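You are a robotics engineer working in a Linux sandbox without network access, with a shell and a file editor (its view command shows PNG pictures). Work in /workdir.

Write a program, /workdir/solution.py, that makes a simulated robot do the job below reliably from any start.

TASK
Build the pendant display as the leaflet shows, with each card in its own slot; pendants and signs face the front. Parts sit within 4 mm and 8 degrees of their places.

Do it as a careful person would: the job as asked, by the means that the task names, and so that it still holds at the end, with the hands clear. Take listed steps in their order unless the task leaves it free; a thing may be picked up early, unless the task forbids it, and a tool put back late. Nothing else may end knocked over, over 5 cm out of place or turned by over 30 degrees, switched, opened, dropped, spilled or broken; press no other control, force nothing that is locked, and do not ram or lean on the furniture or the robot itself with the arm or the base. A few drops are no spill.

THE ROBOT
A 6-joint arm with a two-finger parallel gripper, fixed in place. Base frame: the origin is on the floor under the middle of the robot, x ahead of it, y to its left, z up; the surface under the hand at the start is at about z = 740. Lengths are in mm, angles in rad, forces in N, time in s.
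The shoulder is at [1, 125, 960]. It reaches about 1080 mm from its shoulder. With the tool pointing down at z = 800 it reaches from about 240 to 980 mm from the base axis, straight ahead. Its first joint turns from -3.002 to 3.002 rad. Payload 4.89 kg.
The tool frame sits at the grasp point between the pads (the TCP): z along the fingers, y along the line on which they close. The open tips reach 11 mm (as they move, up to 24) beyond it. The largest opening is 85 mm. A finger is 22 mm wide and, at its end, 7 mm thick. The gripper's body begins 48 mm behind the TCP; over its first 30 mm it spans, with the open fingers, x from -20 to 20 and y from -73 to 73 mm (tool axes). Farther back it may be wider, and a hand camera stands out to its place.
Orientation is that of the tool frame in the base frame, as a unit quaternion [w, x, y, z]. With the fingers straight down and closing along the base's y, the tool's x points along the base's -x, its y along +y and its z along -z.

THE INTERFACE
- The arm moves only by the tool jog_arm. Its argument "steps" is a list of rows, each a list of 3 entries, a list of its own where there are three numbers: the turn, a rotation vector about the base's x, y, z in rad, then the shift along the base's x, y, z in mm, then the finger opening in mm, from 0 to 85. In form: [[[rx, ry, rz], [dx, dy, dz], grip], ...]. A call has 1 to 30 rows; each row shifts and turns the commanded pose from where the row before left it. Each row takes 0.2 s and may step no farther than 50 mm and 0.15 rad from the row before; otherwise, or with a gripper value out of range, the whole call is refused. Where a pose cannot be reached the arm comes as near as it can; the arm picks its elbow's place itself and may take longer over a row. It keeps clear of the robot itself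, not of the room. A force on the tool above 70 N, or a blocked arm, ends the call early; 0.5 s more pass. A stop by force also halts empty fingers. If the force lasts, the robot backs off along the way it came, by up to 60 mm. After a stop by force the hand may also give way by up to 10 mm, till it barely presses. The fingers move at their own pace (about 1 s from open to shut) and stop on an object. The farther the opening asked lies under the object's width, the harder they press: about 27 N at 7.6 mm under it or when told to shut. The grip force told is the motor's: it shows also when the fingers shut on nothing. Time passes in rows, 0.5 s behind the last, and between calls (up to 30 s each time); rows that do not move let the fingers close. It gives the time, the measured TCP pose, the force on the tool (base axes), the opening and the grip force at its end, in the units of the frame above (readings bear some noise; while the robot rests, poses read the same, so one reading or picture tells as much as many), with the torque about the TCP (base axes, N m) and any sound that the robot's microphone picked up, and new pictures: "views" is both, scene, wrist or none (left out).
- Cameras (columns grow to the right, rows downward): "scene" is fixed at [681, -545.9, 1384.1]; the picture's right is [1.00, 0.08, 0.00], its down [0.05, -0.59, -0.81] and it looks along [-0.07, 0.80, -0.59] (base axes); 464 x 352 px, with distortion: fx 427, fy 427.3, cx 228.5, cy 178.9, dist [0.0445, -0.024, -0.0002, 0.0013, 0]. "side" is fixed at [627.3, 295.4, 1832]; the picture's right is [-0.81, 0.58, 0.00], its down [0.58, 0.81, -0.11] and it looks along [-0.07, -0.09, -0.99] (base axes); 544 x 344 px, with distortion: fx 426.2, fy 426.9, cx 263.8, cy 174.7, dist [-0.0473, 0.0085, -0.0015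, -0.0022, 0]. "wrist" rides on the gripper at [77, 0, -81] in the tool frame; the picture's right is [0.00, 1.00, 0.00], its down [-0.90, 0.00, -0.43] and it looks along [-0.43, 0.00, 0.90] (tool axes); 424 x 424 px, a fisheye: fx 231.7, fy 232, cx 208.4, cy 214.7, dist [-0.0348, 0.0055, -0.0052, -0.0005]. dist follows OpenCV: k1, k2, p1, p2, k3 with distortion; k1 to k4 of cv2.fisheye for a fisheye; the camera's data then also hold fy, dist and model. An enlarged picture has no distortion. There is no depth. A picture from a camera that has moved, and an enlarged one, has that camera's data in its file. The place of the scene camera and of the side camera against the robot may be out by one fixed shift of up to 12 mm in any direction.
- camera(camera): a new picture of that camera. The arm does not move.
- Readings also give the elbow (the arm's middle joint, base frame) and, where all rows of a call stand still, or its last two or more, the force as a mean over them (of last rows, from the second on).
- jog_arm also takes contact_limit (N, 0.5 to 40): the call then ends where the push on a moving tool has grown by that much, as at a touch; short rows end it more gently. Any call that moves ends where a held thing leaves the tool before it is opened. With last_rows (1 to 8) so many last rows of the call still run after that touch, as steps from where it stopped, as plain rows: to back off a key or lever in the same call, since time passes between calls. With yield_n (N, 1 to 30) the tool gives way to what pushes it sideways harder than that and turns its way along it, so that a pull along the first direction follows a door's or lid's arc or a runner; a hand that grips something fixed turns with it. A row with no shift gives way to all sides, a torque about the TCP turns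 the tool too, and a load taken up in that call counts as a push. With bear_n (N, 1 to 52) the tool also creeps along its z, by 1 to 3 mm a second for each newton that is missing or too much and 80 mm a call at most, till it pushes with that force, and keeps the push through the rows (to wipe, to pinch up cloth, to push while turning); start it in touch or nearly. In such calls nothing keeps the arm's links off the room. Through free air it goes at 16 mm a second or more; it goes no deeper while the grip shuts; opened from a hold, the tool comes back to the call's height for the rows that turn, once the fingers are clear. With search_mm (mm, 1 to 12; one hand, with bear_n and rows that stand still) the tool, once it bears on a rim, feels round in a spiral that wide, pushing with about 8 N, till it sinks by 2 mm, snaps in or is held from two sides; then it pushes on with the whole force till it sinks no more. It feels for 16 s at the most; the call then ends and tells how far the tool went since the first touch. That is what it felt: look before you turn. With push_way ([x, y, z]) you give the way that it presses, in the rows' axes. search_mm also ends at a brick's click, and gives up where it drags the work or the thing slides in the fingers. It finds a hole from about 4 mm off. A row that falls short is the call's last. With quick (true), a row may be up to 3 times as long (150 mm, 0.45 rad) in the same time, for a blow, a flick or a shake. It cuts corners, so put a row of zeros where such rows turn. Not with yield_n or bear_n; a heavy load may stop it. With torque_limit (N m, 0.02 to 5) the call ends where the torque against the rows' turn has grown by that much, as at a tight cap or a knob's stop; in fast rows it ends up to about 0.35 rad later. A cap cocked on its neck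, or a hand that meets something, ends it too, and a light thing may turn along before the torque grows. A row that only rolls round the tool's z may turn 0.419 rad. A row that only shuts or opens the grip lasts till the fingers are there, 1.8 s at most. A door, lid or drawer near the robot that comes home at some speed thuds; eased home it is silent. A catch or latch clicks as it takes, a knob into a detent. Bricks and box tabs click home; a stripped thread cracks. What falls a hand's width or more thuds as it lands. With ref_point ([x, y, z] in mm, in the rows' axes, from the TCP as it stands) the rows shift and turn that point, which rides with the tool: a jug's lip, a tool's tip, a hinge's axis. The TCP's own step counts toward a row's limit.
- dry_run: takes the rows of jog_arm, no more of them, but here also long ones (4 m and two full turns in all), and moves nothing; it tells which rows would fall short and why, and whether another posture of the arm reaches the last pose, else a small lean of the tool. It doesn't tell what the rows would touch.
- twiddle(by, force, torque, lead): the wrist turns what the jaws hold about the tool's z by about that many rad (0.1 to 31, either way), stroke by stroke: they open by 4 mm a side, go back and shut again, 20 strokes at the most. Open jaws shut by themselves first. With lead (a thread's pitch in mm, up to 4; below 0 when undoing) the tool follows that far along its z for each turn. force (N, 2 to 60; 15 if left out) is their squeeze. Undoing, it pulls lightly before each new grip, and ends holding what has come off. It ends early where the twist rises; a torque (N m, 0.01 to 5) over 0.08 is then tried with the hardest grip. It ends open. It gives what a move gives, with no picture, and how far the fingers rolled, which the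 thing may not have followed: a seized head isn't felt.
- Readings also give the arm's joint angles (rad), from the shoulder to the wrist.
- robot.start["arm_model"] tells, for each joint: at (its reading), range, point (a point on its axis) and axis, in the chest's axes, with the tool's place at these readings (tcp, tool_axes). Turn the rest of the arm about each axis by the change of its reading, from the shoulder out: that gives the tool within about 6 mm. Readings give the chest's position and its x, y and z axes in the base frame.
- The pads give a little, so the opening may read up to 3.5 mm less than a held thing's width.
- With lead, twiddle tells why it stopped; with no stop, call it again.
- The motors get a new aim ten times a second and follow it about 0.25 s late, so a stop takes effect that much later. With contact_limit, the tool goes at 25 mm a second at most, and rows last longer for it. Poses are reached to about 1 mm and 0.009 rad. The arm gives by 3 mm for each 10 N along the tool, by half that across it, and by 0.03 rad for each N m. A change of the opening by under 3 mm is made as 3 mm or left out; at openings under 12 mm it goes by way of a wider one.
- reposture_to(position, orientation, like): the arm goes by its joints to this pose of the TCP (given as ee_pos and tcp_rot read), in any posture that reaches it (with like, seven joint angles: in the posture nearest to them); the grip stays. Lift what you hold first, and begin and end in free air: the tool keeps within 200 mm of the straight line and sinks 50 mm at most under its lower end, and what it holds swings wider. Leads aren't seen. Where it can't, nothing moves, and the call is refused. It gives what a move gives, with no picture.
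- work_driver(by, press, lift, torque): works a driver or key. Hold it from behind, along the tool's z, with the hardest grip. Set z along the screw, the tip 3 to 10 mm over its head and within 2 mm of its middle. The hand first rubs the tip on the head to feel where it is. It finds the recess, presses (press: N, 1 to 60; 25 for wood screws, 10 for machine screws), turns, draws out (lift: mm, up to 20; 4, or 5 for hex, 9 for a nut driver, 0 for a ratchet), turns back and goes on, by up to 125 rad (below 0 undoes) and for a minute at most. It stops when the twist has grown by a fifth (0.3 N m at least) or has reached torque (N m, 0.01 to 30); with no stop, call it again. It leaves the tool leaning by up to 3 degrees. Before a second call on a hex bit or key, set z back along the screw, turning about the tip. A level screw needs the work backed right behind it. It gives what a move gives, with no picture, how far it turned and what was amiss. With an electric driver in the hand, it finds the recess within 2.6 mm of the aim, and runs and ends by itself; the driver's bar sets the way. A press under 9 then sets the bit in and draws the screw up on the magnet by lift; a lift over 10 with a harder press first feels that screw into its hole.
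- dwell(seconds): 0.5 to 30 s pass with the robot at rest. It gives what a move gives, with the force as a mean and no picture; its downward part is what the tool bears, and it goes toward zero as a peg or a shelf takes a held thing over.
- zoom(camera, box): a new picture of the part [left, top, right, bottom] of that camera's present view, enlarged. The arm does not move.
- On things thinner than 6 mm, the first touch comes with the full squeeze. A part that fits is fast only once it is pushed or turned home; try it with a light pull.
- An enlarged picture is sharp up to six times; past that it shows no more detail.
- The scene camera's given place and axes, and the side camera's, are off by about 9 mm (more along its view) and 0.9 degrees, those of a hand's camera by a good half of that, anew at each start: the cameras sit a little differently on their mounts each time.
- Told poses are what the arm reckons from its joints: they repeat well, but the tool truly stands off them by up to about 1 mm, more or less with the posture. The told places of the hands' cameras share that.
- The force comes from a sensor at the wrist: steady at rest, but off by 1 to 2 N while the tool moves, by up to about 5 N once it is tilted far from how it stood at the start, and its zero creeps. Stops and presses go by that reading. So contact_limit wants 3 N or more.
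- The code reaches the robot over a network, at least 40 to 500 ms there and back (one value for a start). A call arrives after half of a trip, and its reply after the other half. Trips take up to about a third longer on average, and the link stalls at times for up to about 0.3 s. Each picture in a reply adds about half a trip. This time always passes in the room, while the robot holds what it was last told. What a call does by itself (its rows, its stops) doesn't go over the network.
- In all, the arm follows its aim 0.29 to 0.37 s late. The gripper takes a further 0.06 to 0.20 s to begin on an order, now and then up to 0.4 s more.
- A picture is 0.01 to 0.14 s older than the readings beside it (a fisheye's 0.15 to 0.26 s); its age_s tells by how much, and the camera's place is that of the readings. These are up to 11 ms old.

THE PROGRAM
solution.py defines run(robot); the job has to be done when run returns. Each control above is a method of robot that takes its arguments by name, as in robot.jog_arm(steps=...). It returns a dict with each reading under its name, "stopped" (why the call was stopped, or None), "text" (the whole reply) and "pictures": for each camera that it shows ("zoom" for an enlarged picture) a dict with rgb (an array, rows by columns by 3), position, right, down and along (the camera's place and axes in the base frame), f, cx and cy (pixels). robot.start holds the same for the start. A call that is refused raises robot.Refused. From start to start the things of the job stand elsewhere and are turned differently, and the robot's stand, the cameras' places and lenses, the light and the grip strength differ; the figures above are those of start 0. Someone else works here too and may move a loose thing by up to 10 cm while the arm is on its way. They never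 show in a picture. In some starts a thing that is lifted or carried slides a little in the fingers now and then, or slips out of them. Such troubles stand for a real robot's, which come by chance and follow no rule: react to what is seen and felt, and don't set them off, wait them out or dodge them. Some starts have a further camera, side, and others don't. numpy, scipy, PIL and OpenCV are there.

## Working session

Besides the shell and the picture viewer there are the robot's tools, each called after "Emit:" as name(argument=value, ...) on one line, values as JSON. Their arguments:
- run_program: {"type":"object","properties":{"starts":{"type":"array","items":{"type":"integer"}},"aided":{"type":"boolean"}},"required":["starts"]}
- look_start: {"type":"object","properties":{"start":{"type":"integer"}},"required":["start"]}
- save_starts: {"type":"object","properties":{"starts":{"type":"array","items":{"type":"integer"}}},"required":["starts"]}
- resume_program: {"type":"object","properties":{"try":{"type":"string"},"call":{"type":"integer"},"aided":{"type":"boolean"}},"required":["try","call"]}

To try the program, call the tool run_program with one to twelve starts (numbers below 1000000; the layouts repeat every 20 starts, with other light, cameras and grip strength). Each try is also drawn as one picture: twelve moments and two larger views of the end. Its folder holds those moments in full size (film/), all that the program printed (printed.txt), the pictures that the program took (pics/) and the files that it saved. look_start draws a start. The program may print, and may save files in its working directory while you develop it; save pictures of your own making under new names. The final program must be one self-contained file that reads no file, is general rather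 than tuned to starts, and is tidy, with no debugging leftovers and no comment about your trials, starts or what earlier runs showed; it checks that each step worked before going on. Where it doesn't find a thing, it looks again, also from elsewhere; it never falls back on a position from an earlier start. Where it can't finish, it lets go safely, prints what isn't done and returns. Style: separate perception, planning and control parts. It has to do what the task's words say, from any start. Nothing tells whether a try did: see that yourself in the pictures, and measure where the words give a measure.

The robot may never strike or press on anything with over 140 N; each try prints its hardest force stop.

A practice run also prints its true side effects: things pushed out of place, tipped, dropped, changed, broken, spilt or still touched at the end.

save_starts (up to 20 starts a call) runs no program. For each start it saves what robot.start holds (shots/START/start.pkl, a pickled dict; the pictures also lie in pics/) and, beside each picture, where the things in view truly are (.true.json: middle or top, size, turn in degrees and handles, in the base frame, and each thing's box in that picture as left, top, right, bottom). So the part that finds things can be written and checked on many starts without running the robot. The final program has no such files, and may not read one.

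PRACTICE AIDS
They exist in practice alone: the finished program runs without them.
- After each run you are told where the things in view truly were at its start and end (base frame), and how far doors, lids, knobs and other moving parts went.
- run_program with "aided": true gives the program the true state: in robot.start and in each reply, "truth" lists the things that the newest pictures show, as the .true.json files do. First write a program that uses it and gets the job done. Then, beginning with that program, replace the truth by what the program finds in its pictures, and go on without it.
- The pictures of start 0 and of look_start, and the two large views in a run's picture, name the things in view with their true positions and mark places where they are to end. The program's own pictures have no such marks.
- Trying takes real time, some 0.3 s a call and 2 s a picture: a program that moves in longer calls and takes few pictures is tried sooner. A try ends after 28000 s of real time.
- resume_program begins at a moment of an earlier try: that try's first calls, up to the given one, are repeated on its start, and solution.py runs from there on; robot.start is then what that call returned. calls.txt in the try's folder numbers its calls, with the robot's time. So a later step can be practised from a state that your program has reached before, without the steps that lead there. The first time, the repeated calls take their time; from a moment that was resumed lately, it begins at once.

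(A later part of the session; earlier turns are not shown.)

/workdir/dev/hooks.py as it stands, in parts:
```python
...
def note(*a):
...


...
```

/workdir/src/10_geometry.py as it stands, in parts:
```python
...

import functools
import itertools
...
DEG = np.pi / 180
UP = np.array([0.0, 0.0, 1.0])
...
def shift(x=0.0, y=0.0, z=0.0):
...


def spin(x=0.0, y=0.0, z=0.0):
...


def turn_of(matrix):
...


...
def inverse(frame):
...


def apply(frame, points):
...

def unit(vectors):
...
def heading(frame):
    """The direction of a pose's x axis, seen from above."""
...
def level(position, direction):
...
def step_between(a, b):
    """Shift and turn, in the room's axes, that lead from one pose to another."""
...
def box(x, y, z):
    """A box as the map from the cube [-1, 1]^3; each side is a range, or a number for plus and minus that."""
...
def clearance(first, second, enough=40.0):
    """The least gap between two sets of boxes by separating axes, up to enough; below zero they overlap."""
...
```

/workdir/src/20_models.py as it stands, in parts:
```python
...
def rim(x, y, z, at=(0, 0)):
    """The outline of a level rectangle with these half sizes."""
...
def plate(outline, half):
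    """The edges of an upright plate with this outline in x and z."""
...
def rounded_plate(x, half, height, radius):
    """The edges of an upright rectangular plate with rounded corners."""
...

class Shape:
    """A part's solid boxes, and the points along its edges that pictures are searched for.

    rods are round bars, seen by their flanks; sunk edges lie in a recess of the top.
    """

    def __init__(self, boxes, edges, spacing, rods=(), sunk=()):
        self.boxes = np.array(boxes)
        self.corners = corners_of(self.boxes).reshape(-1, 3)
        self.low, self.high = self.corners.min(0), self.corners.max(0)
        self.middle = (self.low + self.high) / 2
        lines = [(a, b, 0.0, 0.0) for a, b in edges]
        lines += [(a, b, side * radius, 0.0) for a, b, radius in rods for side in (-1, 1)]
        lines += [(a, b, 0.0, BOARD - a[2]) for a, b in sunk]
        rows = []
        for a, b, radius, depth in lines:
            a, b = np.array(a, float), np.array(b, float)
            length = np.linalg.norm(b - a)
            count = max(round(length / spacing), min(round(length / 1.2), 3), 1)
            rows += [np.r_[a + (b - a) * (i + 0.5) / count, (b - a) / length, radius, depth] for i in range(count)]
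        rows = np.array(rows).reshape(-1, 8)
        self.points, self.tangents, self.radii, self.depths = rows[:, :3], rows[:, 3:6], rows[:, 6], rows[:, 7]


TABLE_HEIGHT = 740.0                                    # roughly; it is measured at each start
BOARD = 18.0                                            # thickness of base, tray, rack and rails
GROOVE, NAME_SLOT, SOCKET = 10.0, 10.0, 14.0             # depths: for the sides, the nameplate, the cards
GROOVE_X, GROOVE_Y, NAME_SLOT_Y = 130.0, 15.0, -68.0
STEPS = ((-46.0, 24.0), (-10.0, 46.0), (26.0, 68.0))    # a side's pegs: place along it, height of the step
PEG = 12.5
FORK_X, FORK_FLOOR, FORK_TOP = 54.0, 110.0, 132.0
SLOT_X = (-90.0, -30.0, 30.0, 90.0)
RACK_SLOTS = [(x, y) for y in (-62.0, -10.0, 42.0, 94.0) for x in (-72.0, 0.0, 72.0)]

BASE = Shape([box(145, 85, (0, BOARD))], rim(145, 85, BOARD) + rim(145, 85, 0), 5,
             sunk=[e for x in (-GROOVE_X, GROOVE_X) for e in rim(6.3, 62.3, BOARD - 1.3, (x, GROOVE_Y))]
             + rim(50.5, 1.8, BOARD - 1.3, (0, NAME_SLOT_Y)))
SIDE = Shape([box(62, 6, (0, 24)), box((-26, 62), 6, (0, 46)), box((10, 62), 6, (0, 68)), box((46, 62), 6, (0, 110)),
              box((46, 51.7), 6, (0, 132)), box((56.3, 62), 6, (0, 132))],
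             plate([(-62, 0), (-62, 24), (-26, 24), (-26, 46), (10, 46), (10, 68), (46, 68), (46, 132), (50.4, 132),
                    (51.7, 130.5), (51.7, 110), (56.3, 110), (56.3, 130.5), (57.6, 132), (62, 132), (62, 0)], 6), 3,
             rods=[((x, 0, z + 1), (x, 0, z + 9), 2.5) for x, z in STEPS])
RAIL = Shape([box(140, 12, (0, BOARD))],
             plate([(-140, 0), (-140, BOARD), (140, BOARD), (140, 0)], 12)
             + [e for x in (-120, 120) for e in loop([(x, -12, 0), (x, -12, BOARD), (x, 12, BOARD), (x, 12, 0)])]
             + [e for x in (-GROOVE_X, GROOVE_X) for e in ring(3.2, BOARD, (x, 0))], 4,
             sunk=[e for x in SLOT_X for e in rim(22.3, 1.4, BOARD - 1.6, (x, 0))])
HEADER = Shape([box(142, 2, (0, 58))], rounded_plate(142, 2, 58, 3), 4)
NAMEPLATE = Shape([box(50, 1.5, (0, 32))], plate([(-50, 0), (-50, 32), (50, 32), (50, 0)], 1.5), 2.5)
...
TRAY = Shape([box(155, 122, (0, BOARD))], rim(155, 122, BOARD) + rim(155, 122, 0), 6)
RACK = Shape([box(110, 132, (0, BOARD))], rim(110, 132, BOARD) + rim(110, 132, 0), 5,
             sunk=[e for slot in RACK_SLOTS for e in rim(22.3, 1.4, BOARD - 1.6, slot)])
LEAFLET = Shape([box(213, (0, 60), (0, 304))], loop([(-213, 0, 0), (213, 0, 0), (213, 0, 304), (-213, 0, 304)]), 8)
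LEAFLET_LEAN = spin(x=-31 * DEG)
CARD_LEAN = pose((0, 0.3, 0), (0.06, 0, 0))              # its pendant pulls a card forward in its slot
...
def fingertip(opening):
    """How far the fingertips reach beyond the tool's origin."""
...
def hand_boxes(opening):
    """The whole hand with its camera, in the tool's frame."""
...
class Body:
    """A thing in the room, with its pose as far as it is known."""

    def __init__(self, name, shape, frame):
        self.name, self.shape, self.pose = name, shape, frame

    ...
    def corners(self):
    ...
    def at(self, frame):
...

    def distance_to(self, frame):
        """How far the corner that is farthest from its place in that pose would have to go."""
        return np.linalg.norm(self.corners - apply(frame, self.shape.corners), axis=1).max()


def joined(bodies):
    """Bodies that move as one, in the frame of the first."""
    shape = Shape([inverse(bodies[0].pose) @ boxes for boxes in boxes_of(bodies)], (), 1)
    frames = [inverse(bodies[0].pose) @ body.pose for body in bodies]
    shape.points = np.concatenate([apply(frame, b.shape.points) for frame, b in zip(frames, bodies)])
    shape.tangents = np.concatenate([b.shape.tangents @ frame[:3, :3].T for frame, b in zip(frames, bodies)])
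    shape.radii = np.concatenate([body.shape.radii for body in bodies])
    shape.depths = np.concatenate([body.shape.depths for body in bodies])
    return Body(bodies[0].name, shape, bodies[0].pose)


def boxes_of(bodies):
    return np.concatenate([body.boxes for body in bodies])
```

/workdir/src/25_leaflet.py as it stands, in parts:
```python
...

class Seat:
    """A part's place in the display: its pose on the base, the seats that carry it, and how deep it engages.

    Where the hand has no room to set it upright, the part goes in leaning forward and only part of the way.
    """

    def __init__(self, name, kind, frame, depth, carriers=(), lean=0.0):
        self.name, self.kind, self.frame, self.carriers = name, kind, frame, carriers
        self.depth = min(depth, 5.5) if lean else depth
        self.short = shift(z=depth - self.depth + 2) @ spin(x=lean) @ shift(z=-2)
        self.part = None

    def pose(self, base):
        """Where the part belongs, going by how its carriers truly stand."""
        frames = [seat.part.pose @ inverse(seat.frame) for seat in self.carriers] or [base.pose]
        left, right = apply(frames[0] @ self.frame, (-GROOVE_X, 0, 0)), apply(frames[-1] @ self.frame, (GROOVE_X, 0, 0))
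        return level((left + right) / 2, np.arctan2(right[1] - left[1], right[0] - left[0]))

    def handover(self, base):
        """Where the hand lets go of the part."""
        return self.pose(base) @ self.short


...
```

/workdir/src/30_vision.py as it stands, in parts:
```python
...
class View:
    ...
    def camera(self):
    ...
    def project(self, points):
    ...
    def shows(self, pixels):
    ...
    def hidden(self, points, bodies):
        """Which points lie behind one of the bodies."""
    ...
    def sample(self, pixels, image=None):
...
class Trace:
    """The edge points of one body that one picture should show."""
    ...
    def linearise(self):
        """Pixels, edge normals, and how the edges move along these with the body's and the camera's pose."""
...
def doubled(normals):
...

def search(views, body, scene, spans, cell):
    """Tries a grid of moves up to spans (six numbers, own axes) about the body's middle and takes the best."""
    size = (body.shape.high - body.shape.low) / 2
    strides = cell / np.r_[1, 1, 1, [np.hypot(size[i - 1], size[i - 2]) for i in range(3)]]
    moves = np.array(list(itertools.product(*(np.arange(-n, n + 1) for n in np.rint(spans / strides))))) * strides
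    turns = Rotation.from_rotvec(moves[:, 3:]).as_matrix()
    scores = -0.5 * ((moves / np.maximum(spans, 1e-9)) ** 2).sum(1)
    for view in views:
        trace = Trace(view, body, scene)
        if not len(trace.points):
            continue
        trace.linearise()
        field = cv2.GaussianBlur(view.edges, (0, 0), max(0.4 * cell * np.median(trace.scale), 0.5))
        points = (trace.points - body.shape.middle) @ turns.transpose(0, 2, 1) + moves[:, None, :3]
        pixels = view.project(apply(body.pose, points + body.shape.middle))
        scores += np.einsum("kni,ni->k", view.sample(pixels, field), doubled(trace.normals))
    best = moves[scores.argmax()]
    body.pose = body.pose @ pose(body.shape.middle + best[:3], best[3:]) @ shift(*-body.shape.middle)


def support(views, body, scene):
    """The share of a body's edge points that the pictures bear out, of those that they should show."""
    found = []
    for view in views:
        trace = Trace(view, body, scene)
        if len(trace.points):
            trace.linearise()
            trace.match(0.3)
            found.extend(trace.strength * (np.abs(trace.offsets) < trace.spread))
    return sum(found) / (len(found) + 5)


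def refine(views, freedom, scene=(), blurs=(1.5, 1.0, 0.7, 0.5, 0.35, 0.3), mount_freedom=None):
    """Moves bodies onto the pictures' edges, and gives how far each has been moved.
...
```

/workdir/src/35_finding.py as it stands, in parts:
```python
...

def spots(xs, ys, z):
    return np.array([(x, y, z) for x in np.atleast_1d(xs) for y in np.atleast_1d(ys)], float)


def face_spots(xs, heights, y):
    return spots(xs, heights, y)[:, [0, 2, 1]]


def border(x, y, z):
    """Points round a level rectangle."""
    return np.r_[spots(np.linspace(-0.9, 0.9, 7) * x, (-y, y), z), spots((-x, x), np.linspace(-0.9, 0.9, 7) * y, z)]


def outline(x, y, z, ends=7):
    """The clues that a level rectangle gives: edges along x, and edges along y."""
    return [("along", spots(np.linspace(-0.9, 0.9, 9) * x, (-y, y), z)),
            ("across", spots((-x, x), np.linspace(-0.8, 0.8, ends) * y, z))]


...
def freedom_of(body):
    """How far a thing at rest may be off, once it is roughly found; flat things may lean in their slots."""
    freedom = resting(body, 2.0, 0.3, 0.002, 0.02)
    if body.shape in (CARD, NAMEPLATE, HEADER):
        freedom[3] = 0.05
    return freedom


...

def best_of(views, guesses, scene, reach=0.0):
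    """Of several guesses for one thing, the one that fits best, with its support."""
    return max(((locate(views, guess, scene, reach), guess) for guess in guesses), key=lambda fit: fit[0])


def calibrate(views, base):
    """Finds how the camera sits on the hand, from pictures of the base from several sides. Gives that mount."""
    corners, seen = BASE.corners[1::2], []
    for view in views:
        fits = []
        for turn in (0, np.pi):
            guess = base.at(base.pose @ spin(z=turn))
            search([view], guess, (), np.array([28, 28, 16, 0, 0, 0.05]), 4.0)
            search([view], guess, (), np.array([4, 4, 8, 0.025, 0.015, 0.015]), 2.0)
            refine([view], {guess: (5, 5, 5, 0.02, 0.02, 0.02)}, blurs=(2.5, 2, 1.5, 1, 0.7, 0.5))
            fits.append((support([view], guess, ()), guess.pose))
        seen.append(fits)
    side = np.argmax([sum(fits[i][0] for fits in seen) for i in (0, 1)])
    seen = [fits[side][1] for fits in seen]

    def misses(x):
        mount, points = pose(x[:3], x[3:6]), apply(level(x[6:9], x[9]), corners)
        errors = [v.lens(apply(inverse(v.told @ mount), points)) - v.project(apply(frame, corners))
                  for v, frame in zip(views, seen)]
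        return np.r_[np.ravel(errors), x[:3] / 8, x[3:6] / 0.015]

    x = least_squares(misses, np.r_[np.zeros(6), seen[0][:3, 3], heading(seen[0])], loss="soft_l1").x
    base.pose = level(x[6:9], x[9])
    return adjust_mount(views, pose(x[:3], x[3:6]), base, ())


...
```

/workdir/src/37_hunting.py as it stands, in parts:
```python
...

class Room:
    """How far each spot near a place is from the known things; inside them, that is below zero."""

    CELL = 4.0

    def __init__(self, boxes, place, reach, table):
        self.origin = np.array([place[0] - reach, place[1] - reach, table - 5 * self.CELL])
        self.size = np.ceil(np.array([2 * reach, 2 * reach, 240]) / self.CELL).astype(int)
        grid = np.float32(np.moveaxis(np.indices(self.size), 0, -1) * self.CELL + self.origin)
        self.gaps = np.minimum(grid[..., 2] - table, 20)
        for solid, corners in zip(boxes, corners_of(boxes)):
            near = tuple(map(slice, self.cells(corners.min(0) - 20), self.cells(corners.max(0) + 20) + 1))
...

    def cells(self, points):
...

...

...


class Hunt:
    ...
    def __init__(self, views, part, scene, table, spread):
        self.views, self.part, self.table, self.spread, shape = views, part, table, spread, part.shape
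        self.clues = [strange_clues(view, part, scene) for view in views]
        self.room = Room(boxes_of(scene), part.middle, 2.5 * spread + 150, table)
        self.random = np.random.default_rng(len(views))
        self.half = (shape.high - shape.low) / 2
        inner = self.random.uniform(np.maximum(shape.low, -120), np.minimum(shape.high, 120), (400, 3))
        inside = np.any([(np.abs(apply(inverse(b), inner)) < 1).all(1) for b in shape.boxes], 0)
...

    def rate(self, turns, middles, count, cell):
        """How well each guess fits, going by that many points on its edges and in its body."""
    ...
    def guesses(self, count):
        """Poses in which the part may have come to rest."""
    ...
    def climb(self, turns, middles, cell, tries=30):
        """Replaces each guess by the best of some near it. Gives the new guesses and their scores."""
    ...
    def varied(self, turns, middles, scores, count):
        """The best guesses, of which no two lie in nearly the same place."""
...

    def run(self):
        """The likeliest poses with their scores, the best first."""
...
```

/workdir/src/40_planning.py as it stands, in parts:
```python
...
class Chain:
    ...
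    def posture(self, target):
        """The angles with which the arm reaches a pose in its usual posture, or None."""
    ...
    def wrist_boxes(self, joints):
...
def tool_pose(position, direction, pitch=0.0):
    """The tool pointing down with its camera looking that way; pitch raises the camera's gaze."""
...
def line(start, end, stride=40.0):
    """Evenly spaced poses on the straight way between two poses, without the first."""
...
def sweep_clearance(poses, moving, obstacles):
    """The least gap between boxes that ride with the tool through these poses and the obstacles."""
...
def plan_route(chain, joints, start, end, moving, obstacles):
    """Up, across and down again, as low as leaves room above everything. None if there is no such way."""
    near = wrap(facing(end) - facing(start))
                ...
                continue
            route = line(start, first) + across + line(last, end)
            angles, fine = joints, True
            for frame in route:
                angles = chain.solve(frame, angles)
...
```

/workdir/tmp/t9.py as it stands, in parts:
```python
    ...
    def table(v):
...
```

View /workdir/tmp/a.png

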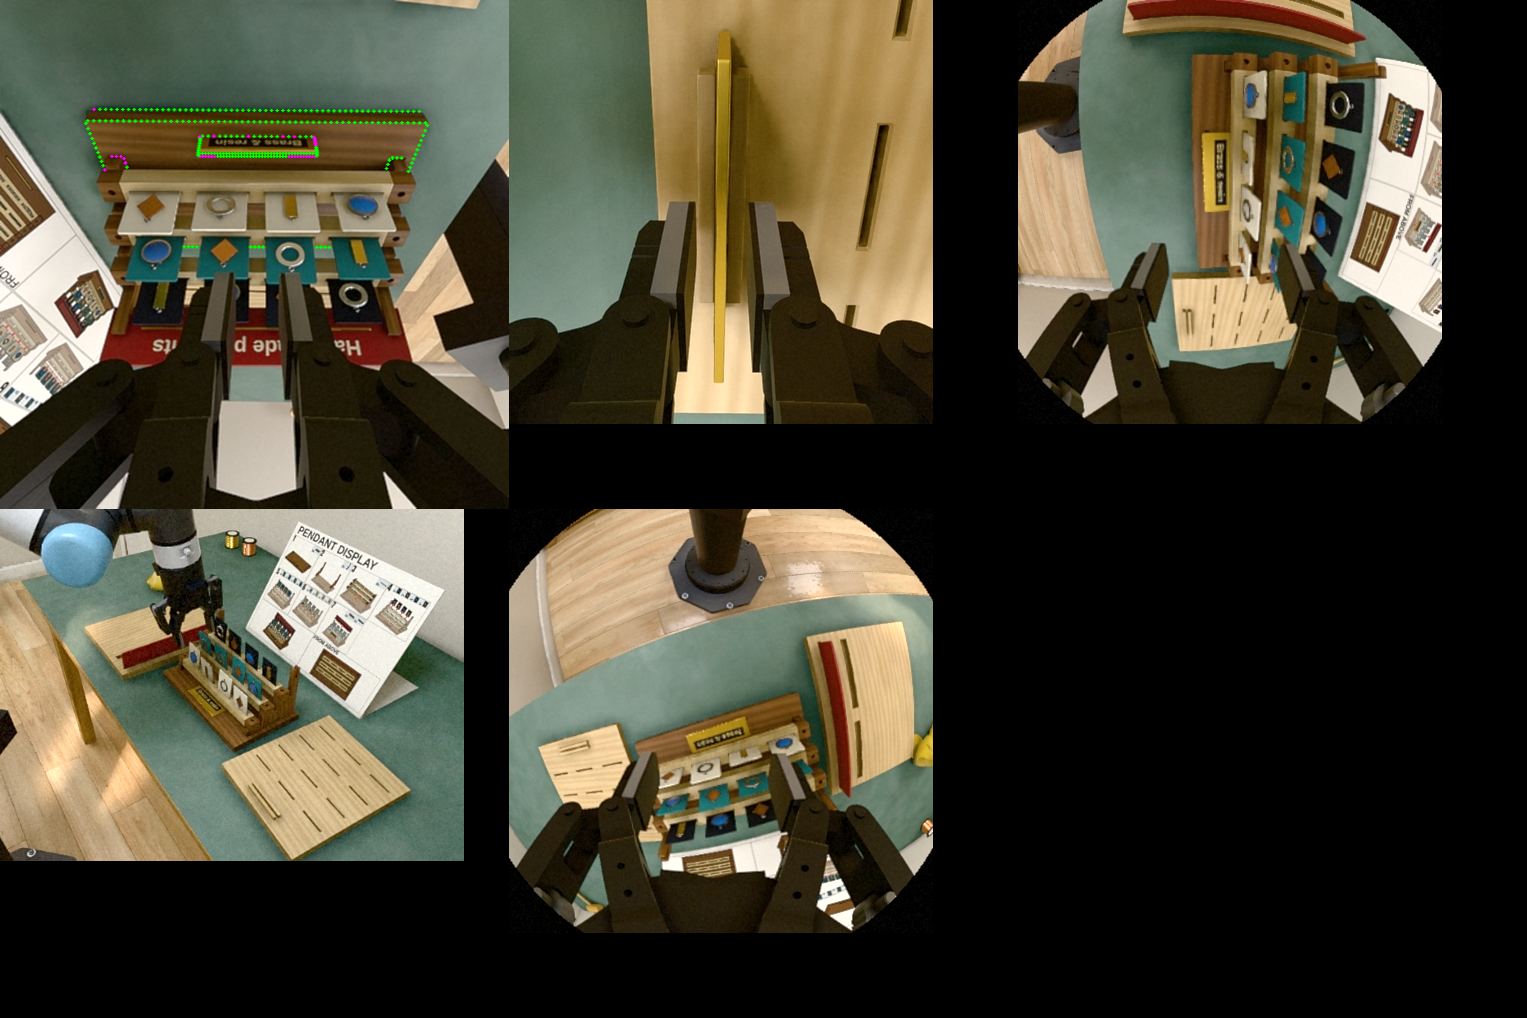

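```bash
cd /workdir; python3 - <<'E'
def edit(p,*pairs):
    s=open(p).read()
    for a,b in pairs:
        if isinstance(a,tuple):
            i=s.index(a[0]); j=s.index(a[1],i) if a[1] else len(s); s=s[:i]+b+s[j:]
        else:
            assert a in s,(p,a); s=s.replace(a,b)
    open(p,'w').write(s)
edit('src/10_geometry.py',("import functools","import collections\nimport functools"))
edit('src/20_models.py',
('''class Shape:
    """A part's solid boxes, and the points along its edges that pictures are searched for.

    rods are round bars, seen by their flanks; sunk edges lie in a recess of the top.
    """

    def __init__(self, boxes, edges, spacing, rods=(), sunk=()):
        self.boxes = np.array(boxes)
''','''def spots(xs, ys, z):
    return np.array([(x, y, z) for x in np.atleast_1d(xs) for y in np.atleast_1d(ys)], float)


def face_spots(xs, heights, y):
    return spots(xs, heights, y)[:, [0, 2, 1]]


class Shape:
    """A part's solid boxes, and the points along its edges that pictures are searched for.

    rods are round bars, seen by their flanks; sunk edges lie in a recess of the top;
    marks are spots on a pattern that tells the part's front and top from its other faces.
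    """

    def __init__(self, boxes, edges, spacing, rods=(), sunk=(), marks=None):
        self.boxes, self.marks = np.array(boxes), marks
'''),
("        self.middle = (self.low + self.high) / 2\n","        self.middle, self.half = (self.low + self.high) / 2, (self.high - self.low) / 2\n"),
("# depths: for the sides, the nameplate, the cards","# depths: for the sides, the nameplate, all other slots"),
("FORK_X, FORK_FLOOR, FORK_TOP = 54.0, 110.0, 132.0\n","FORK_X, FORK_FLOOR, FORK_TOP = 54.0, 110.0, 132.0\nNOTCH = 8.0                                             # the header's notches sit astride the forks' floors\n"),
("for x in (-72.0, 0.0, 72.0)]\n","for x in (-72.0, 0.0, 72.0)]\nTRAY_SLOTS, LONG_SLOT_Y = ((-76.0, -52.0), (76.0, -52.0)), -103.0\n"),
("for e in rim(22.3, 1.4, BOARD - 1.6, (x, 0))])","for e in rim(22.3, 1.4, BOARD - 1.6, (x, 0))],\n             marks=spots(np.add.outer(SLOT_X, (-10, 10)).ravel(), (-6, 0, 6), BOARD))"),
(("HEADER = Shape","RACK = Shape"),'''HEADER = Shape([box(142, 2, (0, 58))], rounded_plate(142, 2, 58, 3), 4,
               marks=face_spots(np.linspace(-85, 85, 30), (37, 41, 45), -2))
NAMEPLATE = Shape([box(50, 1.5, (0, 32))], plate([(-50, 0), (-50, 32), (50, 32), (50, 0)], 1.5), 2.5,
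                  marks=face_spots(np.linspace(-32, 32, 15), (22.5, 26.5, 30), -1.5))
CARD = Shape([box(22, 1, (0, 62))], rounded_plate(22, 1, 62, 2.5), 3, marks=face_spots((-3, 0, 3), (36, 54, 44, 56), -2))
TRAY = Shape([box(155, 122, (0, BOARD))], rim(155, 122, BOARD) + rim(155, 122, 0), 6,
             sunk=[e for slot in TRAY_SLOTS for e in rim(62.3, 6.3, BOARD - 1.3, slot)]
             + rim(142.5, 2.3, BOARD - 1.3, (0, LONG_SLOT_Y)))
'''),
("LEAFLET_LEAN = spin","PLATES = (CARD, NAMEPLATE, HEADER)\nLEAFLET_LEAN = spin"),
(("def joined(bodies)","def boxes_of"),'''def joined(bodies, origin):
    """Bodies that move as one, about this origin."""
    shape = Shape(inverse(origin) @ boxes_of(bodies), (), 1)
    frames = [inverse(origin) @ body.pose for body in bodies]
    shape.middle = np.zeros(3)
    shape.points = np.concatenate([apply(frame, b.shape.points) for frame, b in zip(frames, bodies)])
    shape.tangents = np.concatenate([b.shape.tangents @ frame[:3, :3].T for frame, b in zip(frames, bodies)])
    shape.radii = np.concatenate([body.shape.radii for body in bodies])
    shape.depths = np.concatenate([body.shape.depths for body in bodies])
    return Body(bodies[0].name, shape, origin)


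'''),
('''    def distance_to(self, frame):''','''    def turned(self, turn):
        """Its pose after a turn about its own middle."""
        return self.pose @ shift(*self.shape.middle) @ turn @ shift(*-self.shape.middle)

    def distance_to(self, frame):'''),
("    def __init__(self, name, shape, frame):","    def __init__(self, name, shape, frame=None):"),
)
edit('src/35_finding.py',(("def spots(xs","def border"),""),
(("def best_of","def calibrate"),'''def pattern(views, part, scene):
    """How clearly the part's marks show where they should: below zero if they don't, zero if they are hidden."""
    points, total = apply(part.pose, part.shape.marks), 0.0
    normal = part.pose[:3, 2] if part.shape is RAIL else -part.pose[:3, 1]
    for view in views:
        pixels, squareness = view.project(points), unit(view.camera[:3, 3] - part.middle) @ normal
        seen = view.shows(pixels) & ~view.hidden(points + 2 * normal, [body for body in scene if body is not part])
        if squareness > 0.25 and seen.mean() > 0.3:
            steps = np.diff(np.log(view.sample(pixels[None, seen])[0] + view.floor), axis=0)
            total += seen.mean() * (np.minimum(np.abs(steps).max(1), 0.5).mean() - 0.07)
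    return total


def orient(views, part, scene, likely):
    """Of the ways round that look alike in outline, takes the one that the marks show, else the likely one."""
    def score(frame):
        guess = part.at(frame)
        refine(views, {guess: (0.5, 1.5, 1.5, 0.03, 0.005, 0.005)}, others, blurs=(1.5, 1.0, 0.5))
        agreement = 0.02 * frame[:3, 0] @ likely[:3, 0] + 0.01 * frame[:3, 2] @ likely[:3, 2]
        note("orient", round(pattern(views, guess, others), 3), round(agreement, 3), frame[2, :3].round(1))  # dev
        return pattern(views, guess, others) + agreement

    if part.shape.marks is not None:
        others = [body for body in scene if body is not part]
        part.pose = max((part.turned(spin(*np.pi * axis)) for axis in np.eye(4)[:, :3]), key=score)


'''),
("    if body.shape in (CARD, NAMEPLATE, HEADER):","    if body.shape in PLATES and body.pose[2, 2] > 0.9:"))
edit('src/30_vision.py',(("def search(views","def support"),'''def search(views, body, scene, spans, cell):
    """Tries a grid of moves up to spans (six numbers, own axes) about the body's middle and takes the best."""
    size = np.abs(body.shape.corners - body.shape.middle).max(0)
    strides = cell / np.r_[1, 1, 1, np.hypot(np.roll(size, 1), np.roll(size, 2))]
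    moves = np.array(list(itertools.product(*(np.arange(-n, n + 1) for n in np.rint(spans / strides))))) * strides
    turns = Rotation.from_rotvec(moves[:, 3:]).as_matrix()
    scores = -0.5 * ((moves / np.maximum(spans, 1e-9)) ** 2).sum(1)
    for view in views:
        trace = Trace(view, body, scene)
        if not len(trace.points):
            continue
        trace.linearise()
        field = cv2.GaussianBlur(view.edges, (0, 0), max(0.4 * cell * np.median(trace.scale), 0.5))
        some = slice(0, None, 1 + len(moves) * len(trace.points) // 8000000)
        for batch in (slice(first, first + 2000) for first in range(0, len(moves), 2000)):
            points = (trace.points[some] - body.shape.middle) @ turns[batch].transpose(0, 2, 1) + moves[batch, None, :3]
            pixels = view.project(apply(body.pose, points + body.shape.middle))
            scores[batch] += some.step * np.einsum("kni,ni->k", view.sample(pixels, field), doubled(trace.normals[some]))
    body.pose = body.turned(pose(*np.split(moves[scores.argmax()], 2)))


'''))
edit('src/37_hunting.py',("        self.half = (shape.high - shape.low) / 2\n","        self.half = shape.half\n"),
(("    def run(self):",None),'''    def run(self, hints=()):
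        """The likeliest poses of the part, the best first; hints are poses that are weighed as well."""
        turns, middles = self.guesses(300000)
        for count, keep in ((8, 25000), (40, 400)):
            turns, middles, scores = self.varied(turns, middles, self.rate(turns, middles, count, 8), keep)
        for cell, keep in ((8, 300), (6, 200), (5, 150), (4, 100), (3, 80), (2, 60), (1.5, 40), (1, 24)):
            for _ in range(3):
                turns, middles, scores = self.climb(turns, middles, cell)
            turns, middles, scores = self.varied(turns, middles, scores, keep)
        frames = [pose(middle, turn_of(turn)) @ shift(*-self.part.shape.middle) for turn, middle in zip(turns, middles)]
        fits = []
        for score, frame in zip(list(scores) + [scores[0]] * len(hints), frames + list(hints)):
            guess = self.part.at(frame)
            fits.append((score + 1.5 * settle(self.views, guess, self.scene), guess))
        note("hunt", [(round(s, 2), g.middle.round().tolist()) for s, g in sorted(fits, key=lambda fit: -fit[0])[:3]])  # dev
        return [guess for _, guess in sorted(fits, key=lambda fit: -fit[0])]
'''),
("        self.views, self.part, self.table, self.spread, shape = views, part, table, spread, part.shape\n","        self.views, self.part, self.scene, self.table, self.spread = views, part, scene, table, spread\n        shape = part.shape\n"),
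("class Room:",'''def settle(views, part, scene):
    """Fits a part that may lie any way, and gives its support."""
    if part.shape.half[0] > 100:
        search(views, part, scene, np.array([26, 0, 0, 0, 0, 0]), 1.3)
    refine(views, {part: (2, 2, 2, 0.05, 0.05, 0.05)}, scene, blurs=(2.5, 1.5, 1.0, 0.7, 0.5, 0.35))
    return support(views, part, scene)


class Room:'''))
edit('src/25_leaflet.py',(("class Seat:",None),'''class Place:
    """Where a part can be set down: its pose on a board, and how deep it engages there.

    Where the hand can't take the part all the way, short leads from there to the pose in which it is let go,
    and drop is how far above the board that is.
    """

    steepest = 66 * DEG     # how far the tool may lean

    def __init__(self, board, frame, depth=0.0, short=np.eye(4), drop=0.0, cost=0.0):
        self.board, self.frame, self.depth, self.short, self.drop, self.cost = board, frame, depth, short, drop, cost
        self.leeway = max(depth - 4.5, 0.4 * depth)     # a part that stops no higher than this is in

    @property
    def pose(self):
        return self.board.pose @ self.frame

    @property
    def handover(self):
        return shift(z=self.drop) @ self.pose @ self.short

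    @property
    def way(self):
        """The line along which the part comes down."""
        return UP


class Seat(Place):
    """A part's place in the display, where other seats' parts may carry it.

    Where the hand has no room to set it upright, the part goes in leaning forward and only part of the way.
    """

    steepest = 25 * DEG

    def __init__(self, name, kind, base, frame, depth, carriers=(), lean=0.0):
        engaged = min(depth, 5.5) if lean else depth
        super().__init__(base, frame, engaged, shift(z=depth - engaged + 2) @ spin(x=lean) @ shift(z=-2))
        self.name, self.kind, self.carriers, self.part = name, kind, carriers, None

    @property
    def pose(self):
        """Where the part belongs, going by how its carriers truly stand."""
        frames = [seat.part.pose @ inverse(seat.frame) for seat in self.carriers] or [self.board.pose]
        left, right = apply(frames[0] @ self.frame, (-GROOVE_X, 0, 0)), apply(frames[-1] @ self.frame, (GROOVE_X, 0, 0))
        middle = np.r_[(left + right)[:2] / 2, (self.board.pose @ self.frame)[2, 3]]
        return level(middle, np.arctan2(right[1] - left[1], right[0] - left[0]))

    @property
    def way(self):
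        return self.handover[:3, 2]


def leaflet_seats(base):
    foot = BOARD - GROOVE
    sides = [Seat(name + " side", "side", base, level((x, GROOVE_Y, foot), np.pi / 2), GROOVE)
             for name, x in (("left", -GROOVE_X), ("right", GROOVE_X))]
    rails = {name: Seat(name + " rail", "rail", base, shift(0, GROOVE_Y + y, foot + z), PEG, sides)
             for name, (y, z) in zip(("bottom", "middle", "top"), STEPS)}
    cards = [Seat(f"{colour} {pendant} card", f"{colour} {pendant} card", base,
                  rails[row].frame @ shift(x, 0, BOARD - SOCKET), SOCKET, [rails[row]])
             for row, colour, pendants in CARD_ROWS for x, pendant in zip(SLOT_X, pendants)]
    header = Seat("header", "header", base, shift(0, GROOVE_Y + FORK_X, foot + FORK_FLOOR - NOTCH),
                  FORK_TOP - FORK_FLOOR + NOTCH, sides)
    header.leeway = NOTCH - 4.5
    nameplate = Seat("nameplate", "nameplate", base, shift(0, NAME_SLOT_Y, BOARD - NAME_SLOT), NAME_SLOT, lean=9 * DEG)
    return sides + list(rails.values()) + cards + [header, nameplate]


class World:
    """What stands where, as last seen. A thing that has not been found has no pose."""

    def __init__(self):
        self.table = TABLE_HEIGHT
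        self.base, self.tray, self.rack = self.boards = Body("base", BASE), Body("tray", TRAY), Body("rack", RACK)
        self.leaflet = Body("leaflet", LEAFLET)
        self.parts = []
        self.seats = leaflet_seats(self.base)

    @property
    def built(self):
        return [seat.part for seat in self.seats if seat.part]

    @property
    def loose(self):
        return [part for part in self.parts if part not in self.built]

    def bodies(self, without=()):
        return [b for b in [*self.boards, self.leaflet, *self.parts] if b.pose is not None and b not in without]

    def board_under(self, part):
        """The board that a part's middle is over, if any."""
        for board in self.boards:
            if (np.abs(apply(inverse(board.pose), part.middle)[:2]) < board.shape.half[:2]).all():
                return board
        return None

    def riders(self, board, without=()):
        return [part for part in self.bodies(without) if part in self.parts and self.board_under(part) is board]

    def in_the_way(self, part):
        """Whether a loose part lies where the display is built."""
        return clearance(part.boxes, self.base.pose @ box(145, 85, (BOARD + 8, 200))[None]) < 0

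    def ceiling(self, without=()):
        return max(body.corners[:, 2].max() for body in self.bodies([self.leaflet, *without]))

    def obstacles(self, without=(), floor=0.0):
        """The boxes of all things, and one for everything up to floor above the table."""
        slab = box(3000, 3000, (self.table - 100, self.table + floor))
        return np.concatenate([slab[None], boxes_of(self.bodies(without))])
'''))
edit('src/40_planning.py',
('''    """Up, across and down again, as low as leaves room above everything. None if there is no such way."""''',
 '''    """Up and across, as low as leaves room above everything, to a pose over the end. None if there is no such way."""'''),
('''            route = line(start, first) + across + line(last, end)
            angles, fine = joints, True
            for frame in route:''','''            route = line(start, first) + across
            angles, fine = joints, True
            for frame in route + line(last, end):'''))
E
cat > src/45_grasps.py <<'E'


# ======================================================================
# Planning: how to grip a part, and by which moves it gets to its seat
# ======================================================================

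SPARE = 12.0        # how much wider than a part the fingers open
HOVER = 45.0        # how far from a part the fingertips stop for a look

Move = collections.namedtuple("Move", "cost part start grip place")


class Grip:
    """One way to hold a part, as the tool's pose in the part's frame.

    The fingers come through the origin of face, along its z, close along its y and reach bite deep.
    """

    def __init__(self, shape, cost, face, width, bite, way, pitch):
        depth = bite - 11 * abs(np.sin(pitch))
        self.tool = face @ tool_pose((0, 0, -depth), way, pitch) @ shift(z=-fingertip(width))
        self.width, self.cost, self.standoff = width, cost, bite + HOVER
        self.by_edges = bite < 4
        self.regular = face[2, 2] > 0.9 and abs(pitch) < 25 * DEG
        self.gap = clearance(self.tool @ hand_boxes(width + SPARE), shape.boxes)


def holds_of(shape):
    """Where the fingers can close on a part: cost, face, width and bite."""
    def face(quarter, x):
        frame = shift(*shape.middle) @ spin(x=quarter * np.pi / 2) @ shift(x, 0, shape.half[2 - quarter % 2])
        return frame, 2 * shape.half[1 + quarter % 2]

    def upright_strip(x, z, width):
        return [(shift(x, 0, z) @ spin(z=turn) @ spin(y=np.pi / 2) @ shift(z=shape.half[1]), width)
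                for turn in (np.pi / 2, -np.pi / 2)]

    if shape is SIDE:
        return ([(0, *face(0, 20), 86), (4, *face(0, 54), 40), (4, *face(2, 20), 25)]
                + [(0, *strip, 11) for place in ((54, 105, 16), (54, 90, 16), (36, 62, 52)) for strip in upright_strip(*place)])
    if shape is RAIL:
        return [(abs(x) / 40 + (13 - bite) / 2, *face(quarter, x), bite) for quarter in range(4)
                for x in (0, -30, 30, -60, 60, -90, 90, -122, 122) for bite in (13, 9, 5)]
    edge = 2 * shape.half[1] - 0.8
    if shape is CARD:
        return [(0, *face(0, 0), 12)] + [(0, *strip, edge) for z in (48, 34) for strip in upright_strip(0, z, 44)]
    places, bites = ((0, -25, 25, -60, 60, -100, 100), (16,)) if shape is HEADER else ((0, -15, 15, -30, 30), (12, 8))
    return [(abs(x) / 20 + (quarter % 2 == 0) * (bites[0] - bite) / 4, *face(quarter, x), bite)
            for quarter in range(4) for x in places for bite in ((edge,) if quarter % 2 else bites)]


@functools.cache
def grips_of(shape):
    pitches = (0, 10, 20, 30) if shape is RAIL else (0, 10, 20, 30, 45, 60)
    grips = [Grip(shape, cost + (2 if shape is SIDE and way else 0), face, width, bite, way, pitch * DEG)
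             for cost, face, width, bite in holds_of(shape) for way in (0, np.pi)
             for pitch in sorted({sign * pitch for pitch in pitches for sign in (1, -1)})]
    return [grip for grip in grips if grip.gap > 0.5]


def plumb(part):
    """The pose that a part takes when the fingers close on it: a plate that leans in a slot is set straight."""
    if part.shape not in PLATES or part.pose[2, 2] < np.cos(8 * DEG) or abs(part.pose[2, 0]) > 0.02:
        return part.pose
    return level(apply(part.pose, (0, 0, SOCKET / 2)), heading(part.pose)) @ shift(z=-SOCKET / 2)


def stood(shape, turn):
    """The pose of a part that is turned like this, with its middle over the origin and its lowest point there."""
    frame = turn @ shift(*-shape.middle)
    return shift(z=-apply(frame, shape.corners)[:, 2].min()) @ frame


def tipped(place, half_width, half_height):
    """The ways to let a rail go on one of its long edges, just past the balance, so that it rolls into a place."""
    angle, rest = np.arctan2(half_width, half_height) - 10 * DEG, place.pose
    middle = apply(rest, RAIL.middle)
    for side in (-1, 1):
        edge = level(middle, heading(rest)) @ shift(0, side * half_width, -half_height)
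        short = inverse(rest) @ edge @ spin(x=-side * angle) @ inverse(edge) @ rest
        for drop in (3.0, 10.0):
            yield Place(place.board, place.frame, short=short, drop=drop, cost=place.cost + drop)


def staging_places(world, part):
    """Where a part can be set down on its way to its seat: upright, half way there, and lying flat."""
    shape, tray = part.shape, world.tray
    others = boxes_of(world.bodies([part, *world.boards]))
    lanes = [(tray, x, y) for x in (0, -80, 80) for y in (-80, -25, 0, 26, 52, 78, 104)]
    lanes += [(world.base, x, 0) for x in (0, -50, 50) if shape is SIDE]
    long_slot = [(tray, x, LONG_SLOT_Y) for x in (0, -50, 50, -100, 100)]

    def places(sites, turns, depth=0.0):
        found = []
        for (board, x, y), turn, eighth in itertools.product(sites, turns, range(0, 8, 4 if depth else 1)):
            frame = level((x, y, BOARD - depth), eighth * np.pi / 4) @ stood(shape, turn)
            gap = clearance(board.pose @ frame @ shape.boxes, others)
            if gap > 6 and (np.abs(apply(frame, shape.corners)[:, :2]) < board.shape.half[:2] - 4).all():
                found.append(Place(board, frame, depth, cost=60 / gap))
        return found

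    upright, on_faces = [np.eye(4)], [spin(x=np.pi / 2), spin(x=-np.pi / 2)]
    if shape is SIDE:
        return [places(lanes, upright), places(lanes, on_faces)]
    if shape is CARD:
        return [places([(world.rack, *slot) for slot in RACK_SLOTS], upright, SOCKET), places(lanes, on_faces)]
    if shape is RAIL:
        standing, sideways = places(lanes, upright), places(lanes, on_faces)
        return [standing + [way for place in standing for way in tipped(place, 12, 9)],
                sideways + [way for place in sideways for way in tipped(place, 9, 12)],
                places(lanes, [spin(x=np.pi)])]
    return [places(long_slot, upright, SOCKET), places(long_slot, [spin(y=np.pi / 2), spin(y=-np.pi / 2)], SOCKET),
            places(lanes, on_faces)]


class MovePlanner:
    """Plans the moves of one part. Its layers of places begin with the seat; each next one is a move farther off.

    Without a seat, any place will do. grudges holds extra costs for grips and places that have failed.
    """

    def __init__(self, chain, world, part, seat, grudges):
        self.chain, self.world, self.part, self.seat, self.grudges = chain, world, part, seat, grudges
        self.grips, self.obstacles = grips_of(part.shape), world.obstacles([part])
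        self.ceiling = world.ceiling([part]) + 20
        self.rooms, self.onward = {}, {}

    @functools.cached_property
    def staging(self):
        return staging_places(self.world, self.part)

    def layer(self, number):
        if number == 0:
            return [self.seat] if self.seat else []
        return self.staging[number - 1] if number <= len(self.staging) else []

    def room(self, frame, grip):
        """The hand's least gap while it comes and goes at a part in that pose; below zero if it can't."""
        key = frame.tobytes(), grip
        if key not in self.rooms:
            tool = frame @ grip.tool
            back = tool @ shift(z=-grip.standoff)
            rise = max(self.ceiling - self.part.at(frame).corners[:, 2].min(), HOVER)
            opened, shut = hand_boxes(grip.width + SPARE), hand_boxes(grip.width)
            gap = min(sweep_clearance([tool] + line(tool, back, 15) + line(back, shift(z=rise) @ back, 25), opened,
                                      self.obstacles),
                      sweep_clearance([tool] + line(tool, shift(z=rise) @ tool, 12), shut, self.obstacles))
            for reach in (tool, tool @ shift(z=-HOVER), shift(z=min(rise, 100)) @ tool):
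                joints = self.chain.posture(reach) if gap > 0 else None
                gap = -1 if joints is None else min(gap, clearance(self.chain.wrist_boxes(joints), self.obstacles))
            self.rooms[key] = gap
        return self.rooms[key]

    def strains(self, frame, steepest):
        """For each grip, the cost of how far the tool leans at a part in that pose."""
        leans = np.arccos(np.clip(-np.array([grip.tool[:3, 2] for grip in self.grips]) @ frame[2, :3], -1, 1))
        return np.where(leans < steepest, leans / (12 * DEG) + (leans / (20 * DEG)) ** 2, np.inf)

    def leads_on(self, place, number):
        if place not in self.onward:
            self.onward[place] = (number == 0 or not self.seat
                                  or any(self.move(place.pose, nearer, hasty=True) for nearer in range(number)))
        return self.onward[place]

    def move(self, start, number, hasty=False):
        """The cheapest move, or if hasty any, from a pose to a place of that layer from which the way goes on."""
        places = self.layer(number)
        if not places:
            return None
        goals = [place.handover for place in places]
        costs = np.array([self.strains(goal, place.steepest) + place.cost + self.grudges[place.frame.tobytes()]
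                          + 0.1 * np.linalg.norm(step_between(start, goal)[3:]) for place, goal in zip(places, goals)])
        costs += self.strains(start, Place.steepest) + [grip.cost + self.grudges[grip] for grip in self.grips]
        best = None
        for row, column in zip(*np.unravel_index(np.argsort(costs, None, kind="stable"), costs.shape)):
            cost, place, grip = costs[row, column], places[row], self.grips[column]
            if cost >= (best.cost if best else np.inf) or best and hasty:
                break
            gap = min(grip.gap + 2, self.room(start, grip) + 2 * grip.by_edges)
            if gap >= 0.5 + 2 * grip.by_edges and self.onward.get(place, True):
                gap = min(gap, self.room(goals[row], grip) + 2 * grip.by_edges)
                cost += 2 * max(3 - gap, 0)
                if gap >= 0.5 + 2 * grip.by_edges and (not best or cost < best.cost) and self.leads_on(place, number):
                    best = Move(cost, self.part, start, grip, place)
        return best


def plan_move(chain, world, parts, seat, grudges):
    """The first move on the shortest way by which one of these parts gets to a seat, or None."""
    starts = []
    for part in parts:
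        planner = MovePlanner(chain, world, part, seat, grudges)
        starts.append((planner, plumb(part)))
        if part.shape is RAIL:
            starts.append((planner, part.turned(spin(z=np.pi))))
    for number in range(4):
        moves = [move for move in (planner.move(start, number) for planner, start in starts) if move]
        if moves:
            return min(moves, key=lambda move: move.cost)
    return None
E
```

```text
(no output)
```

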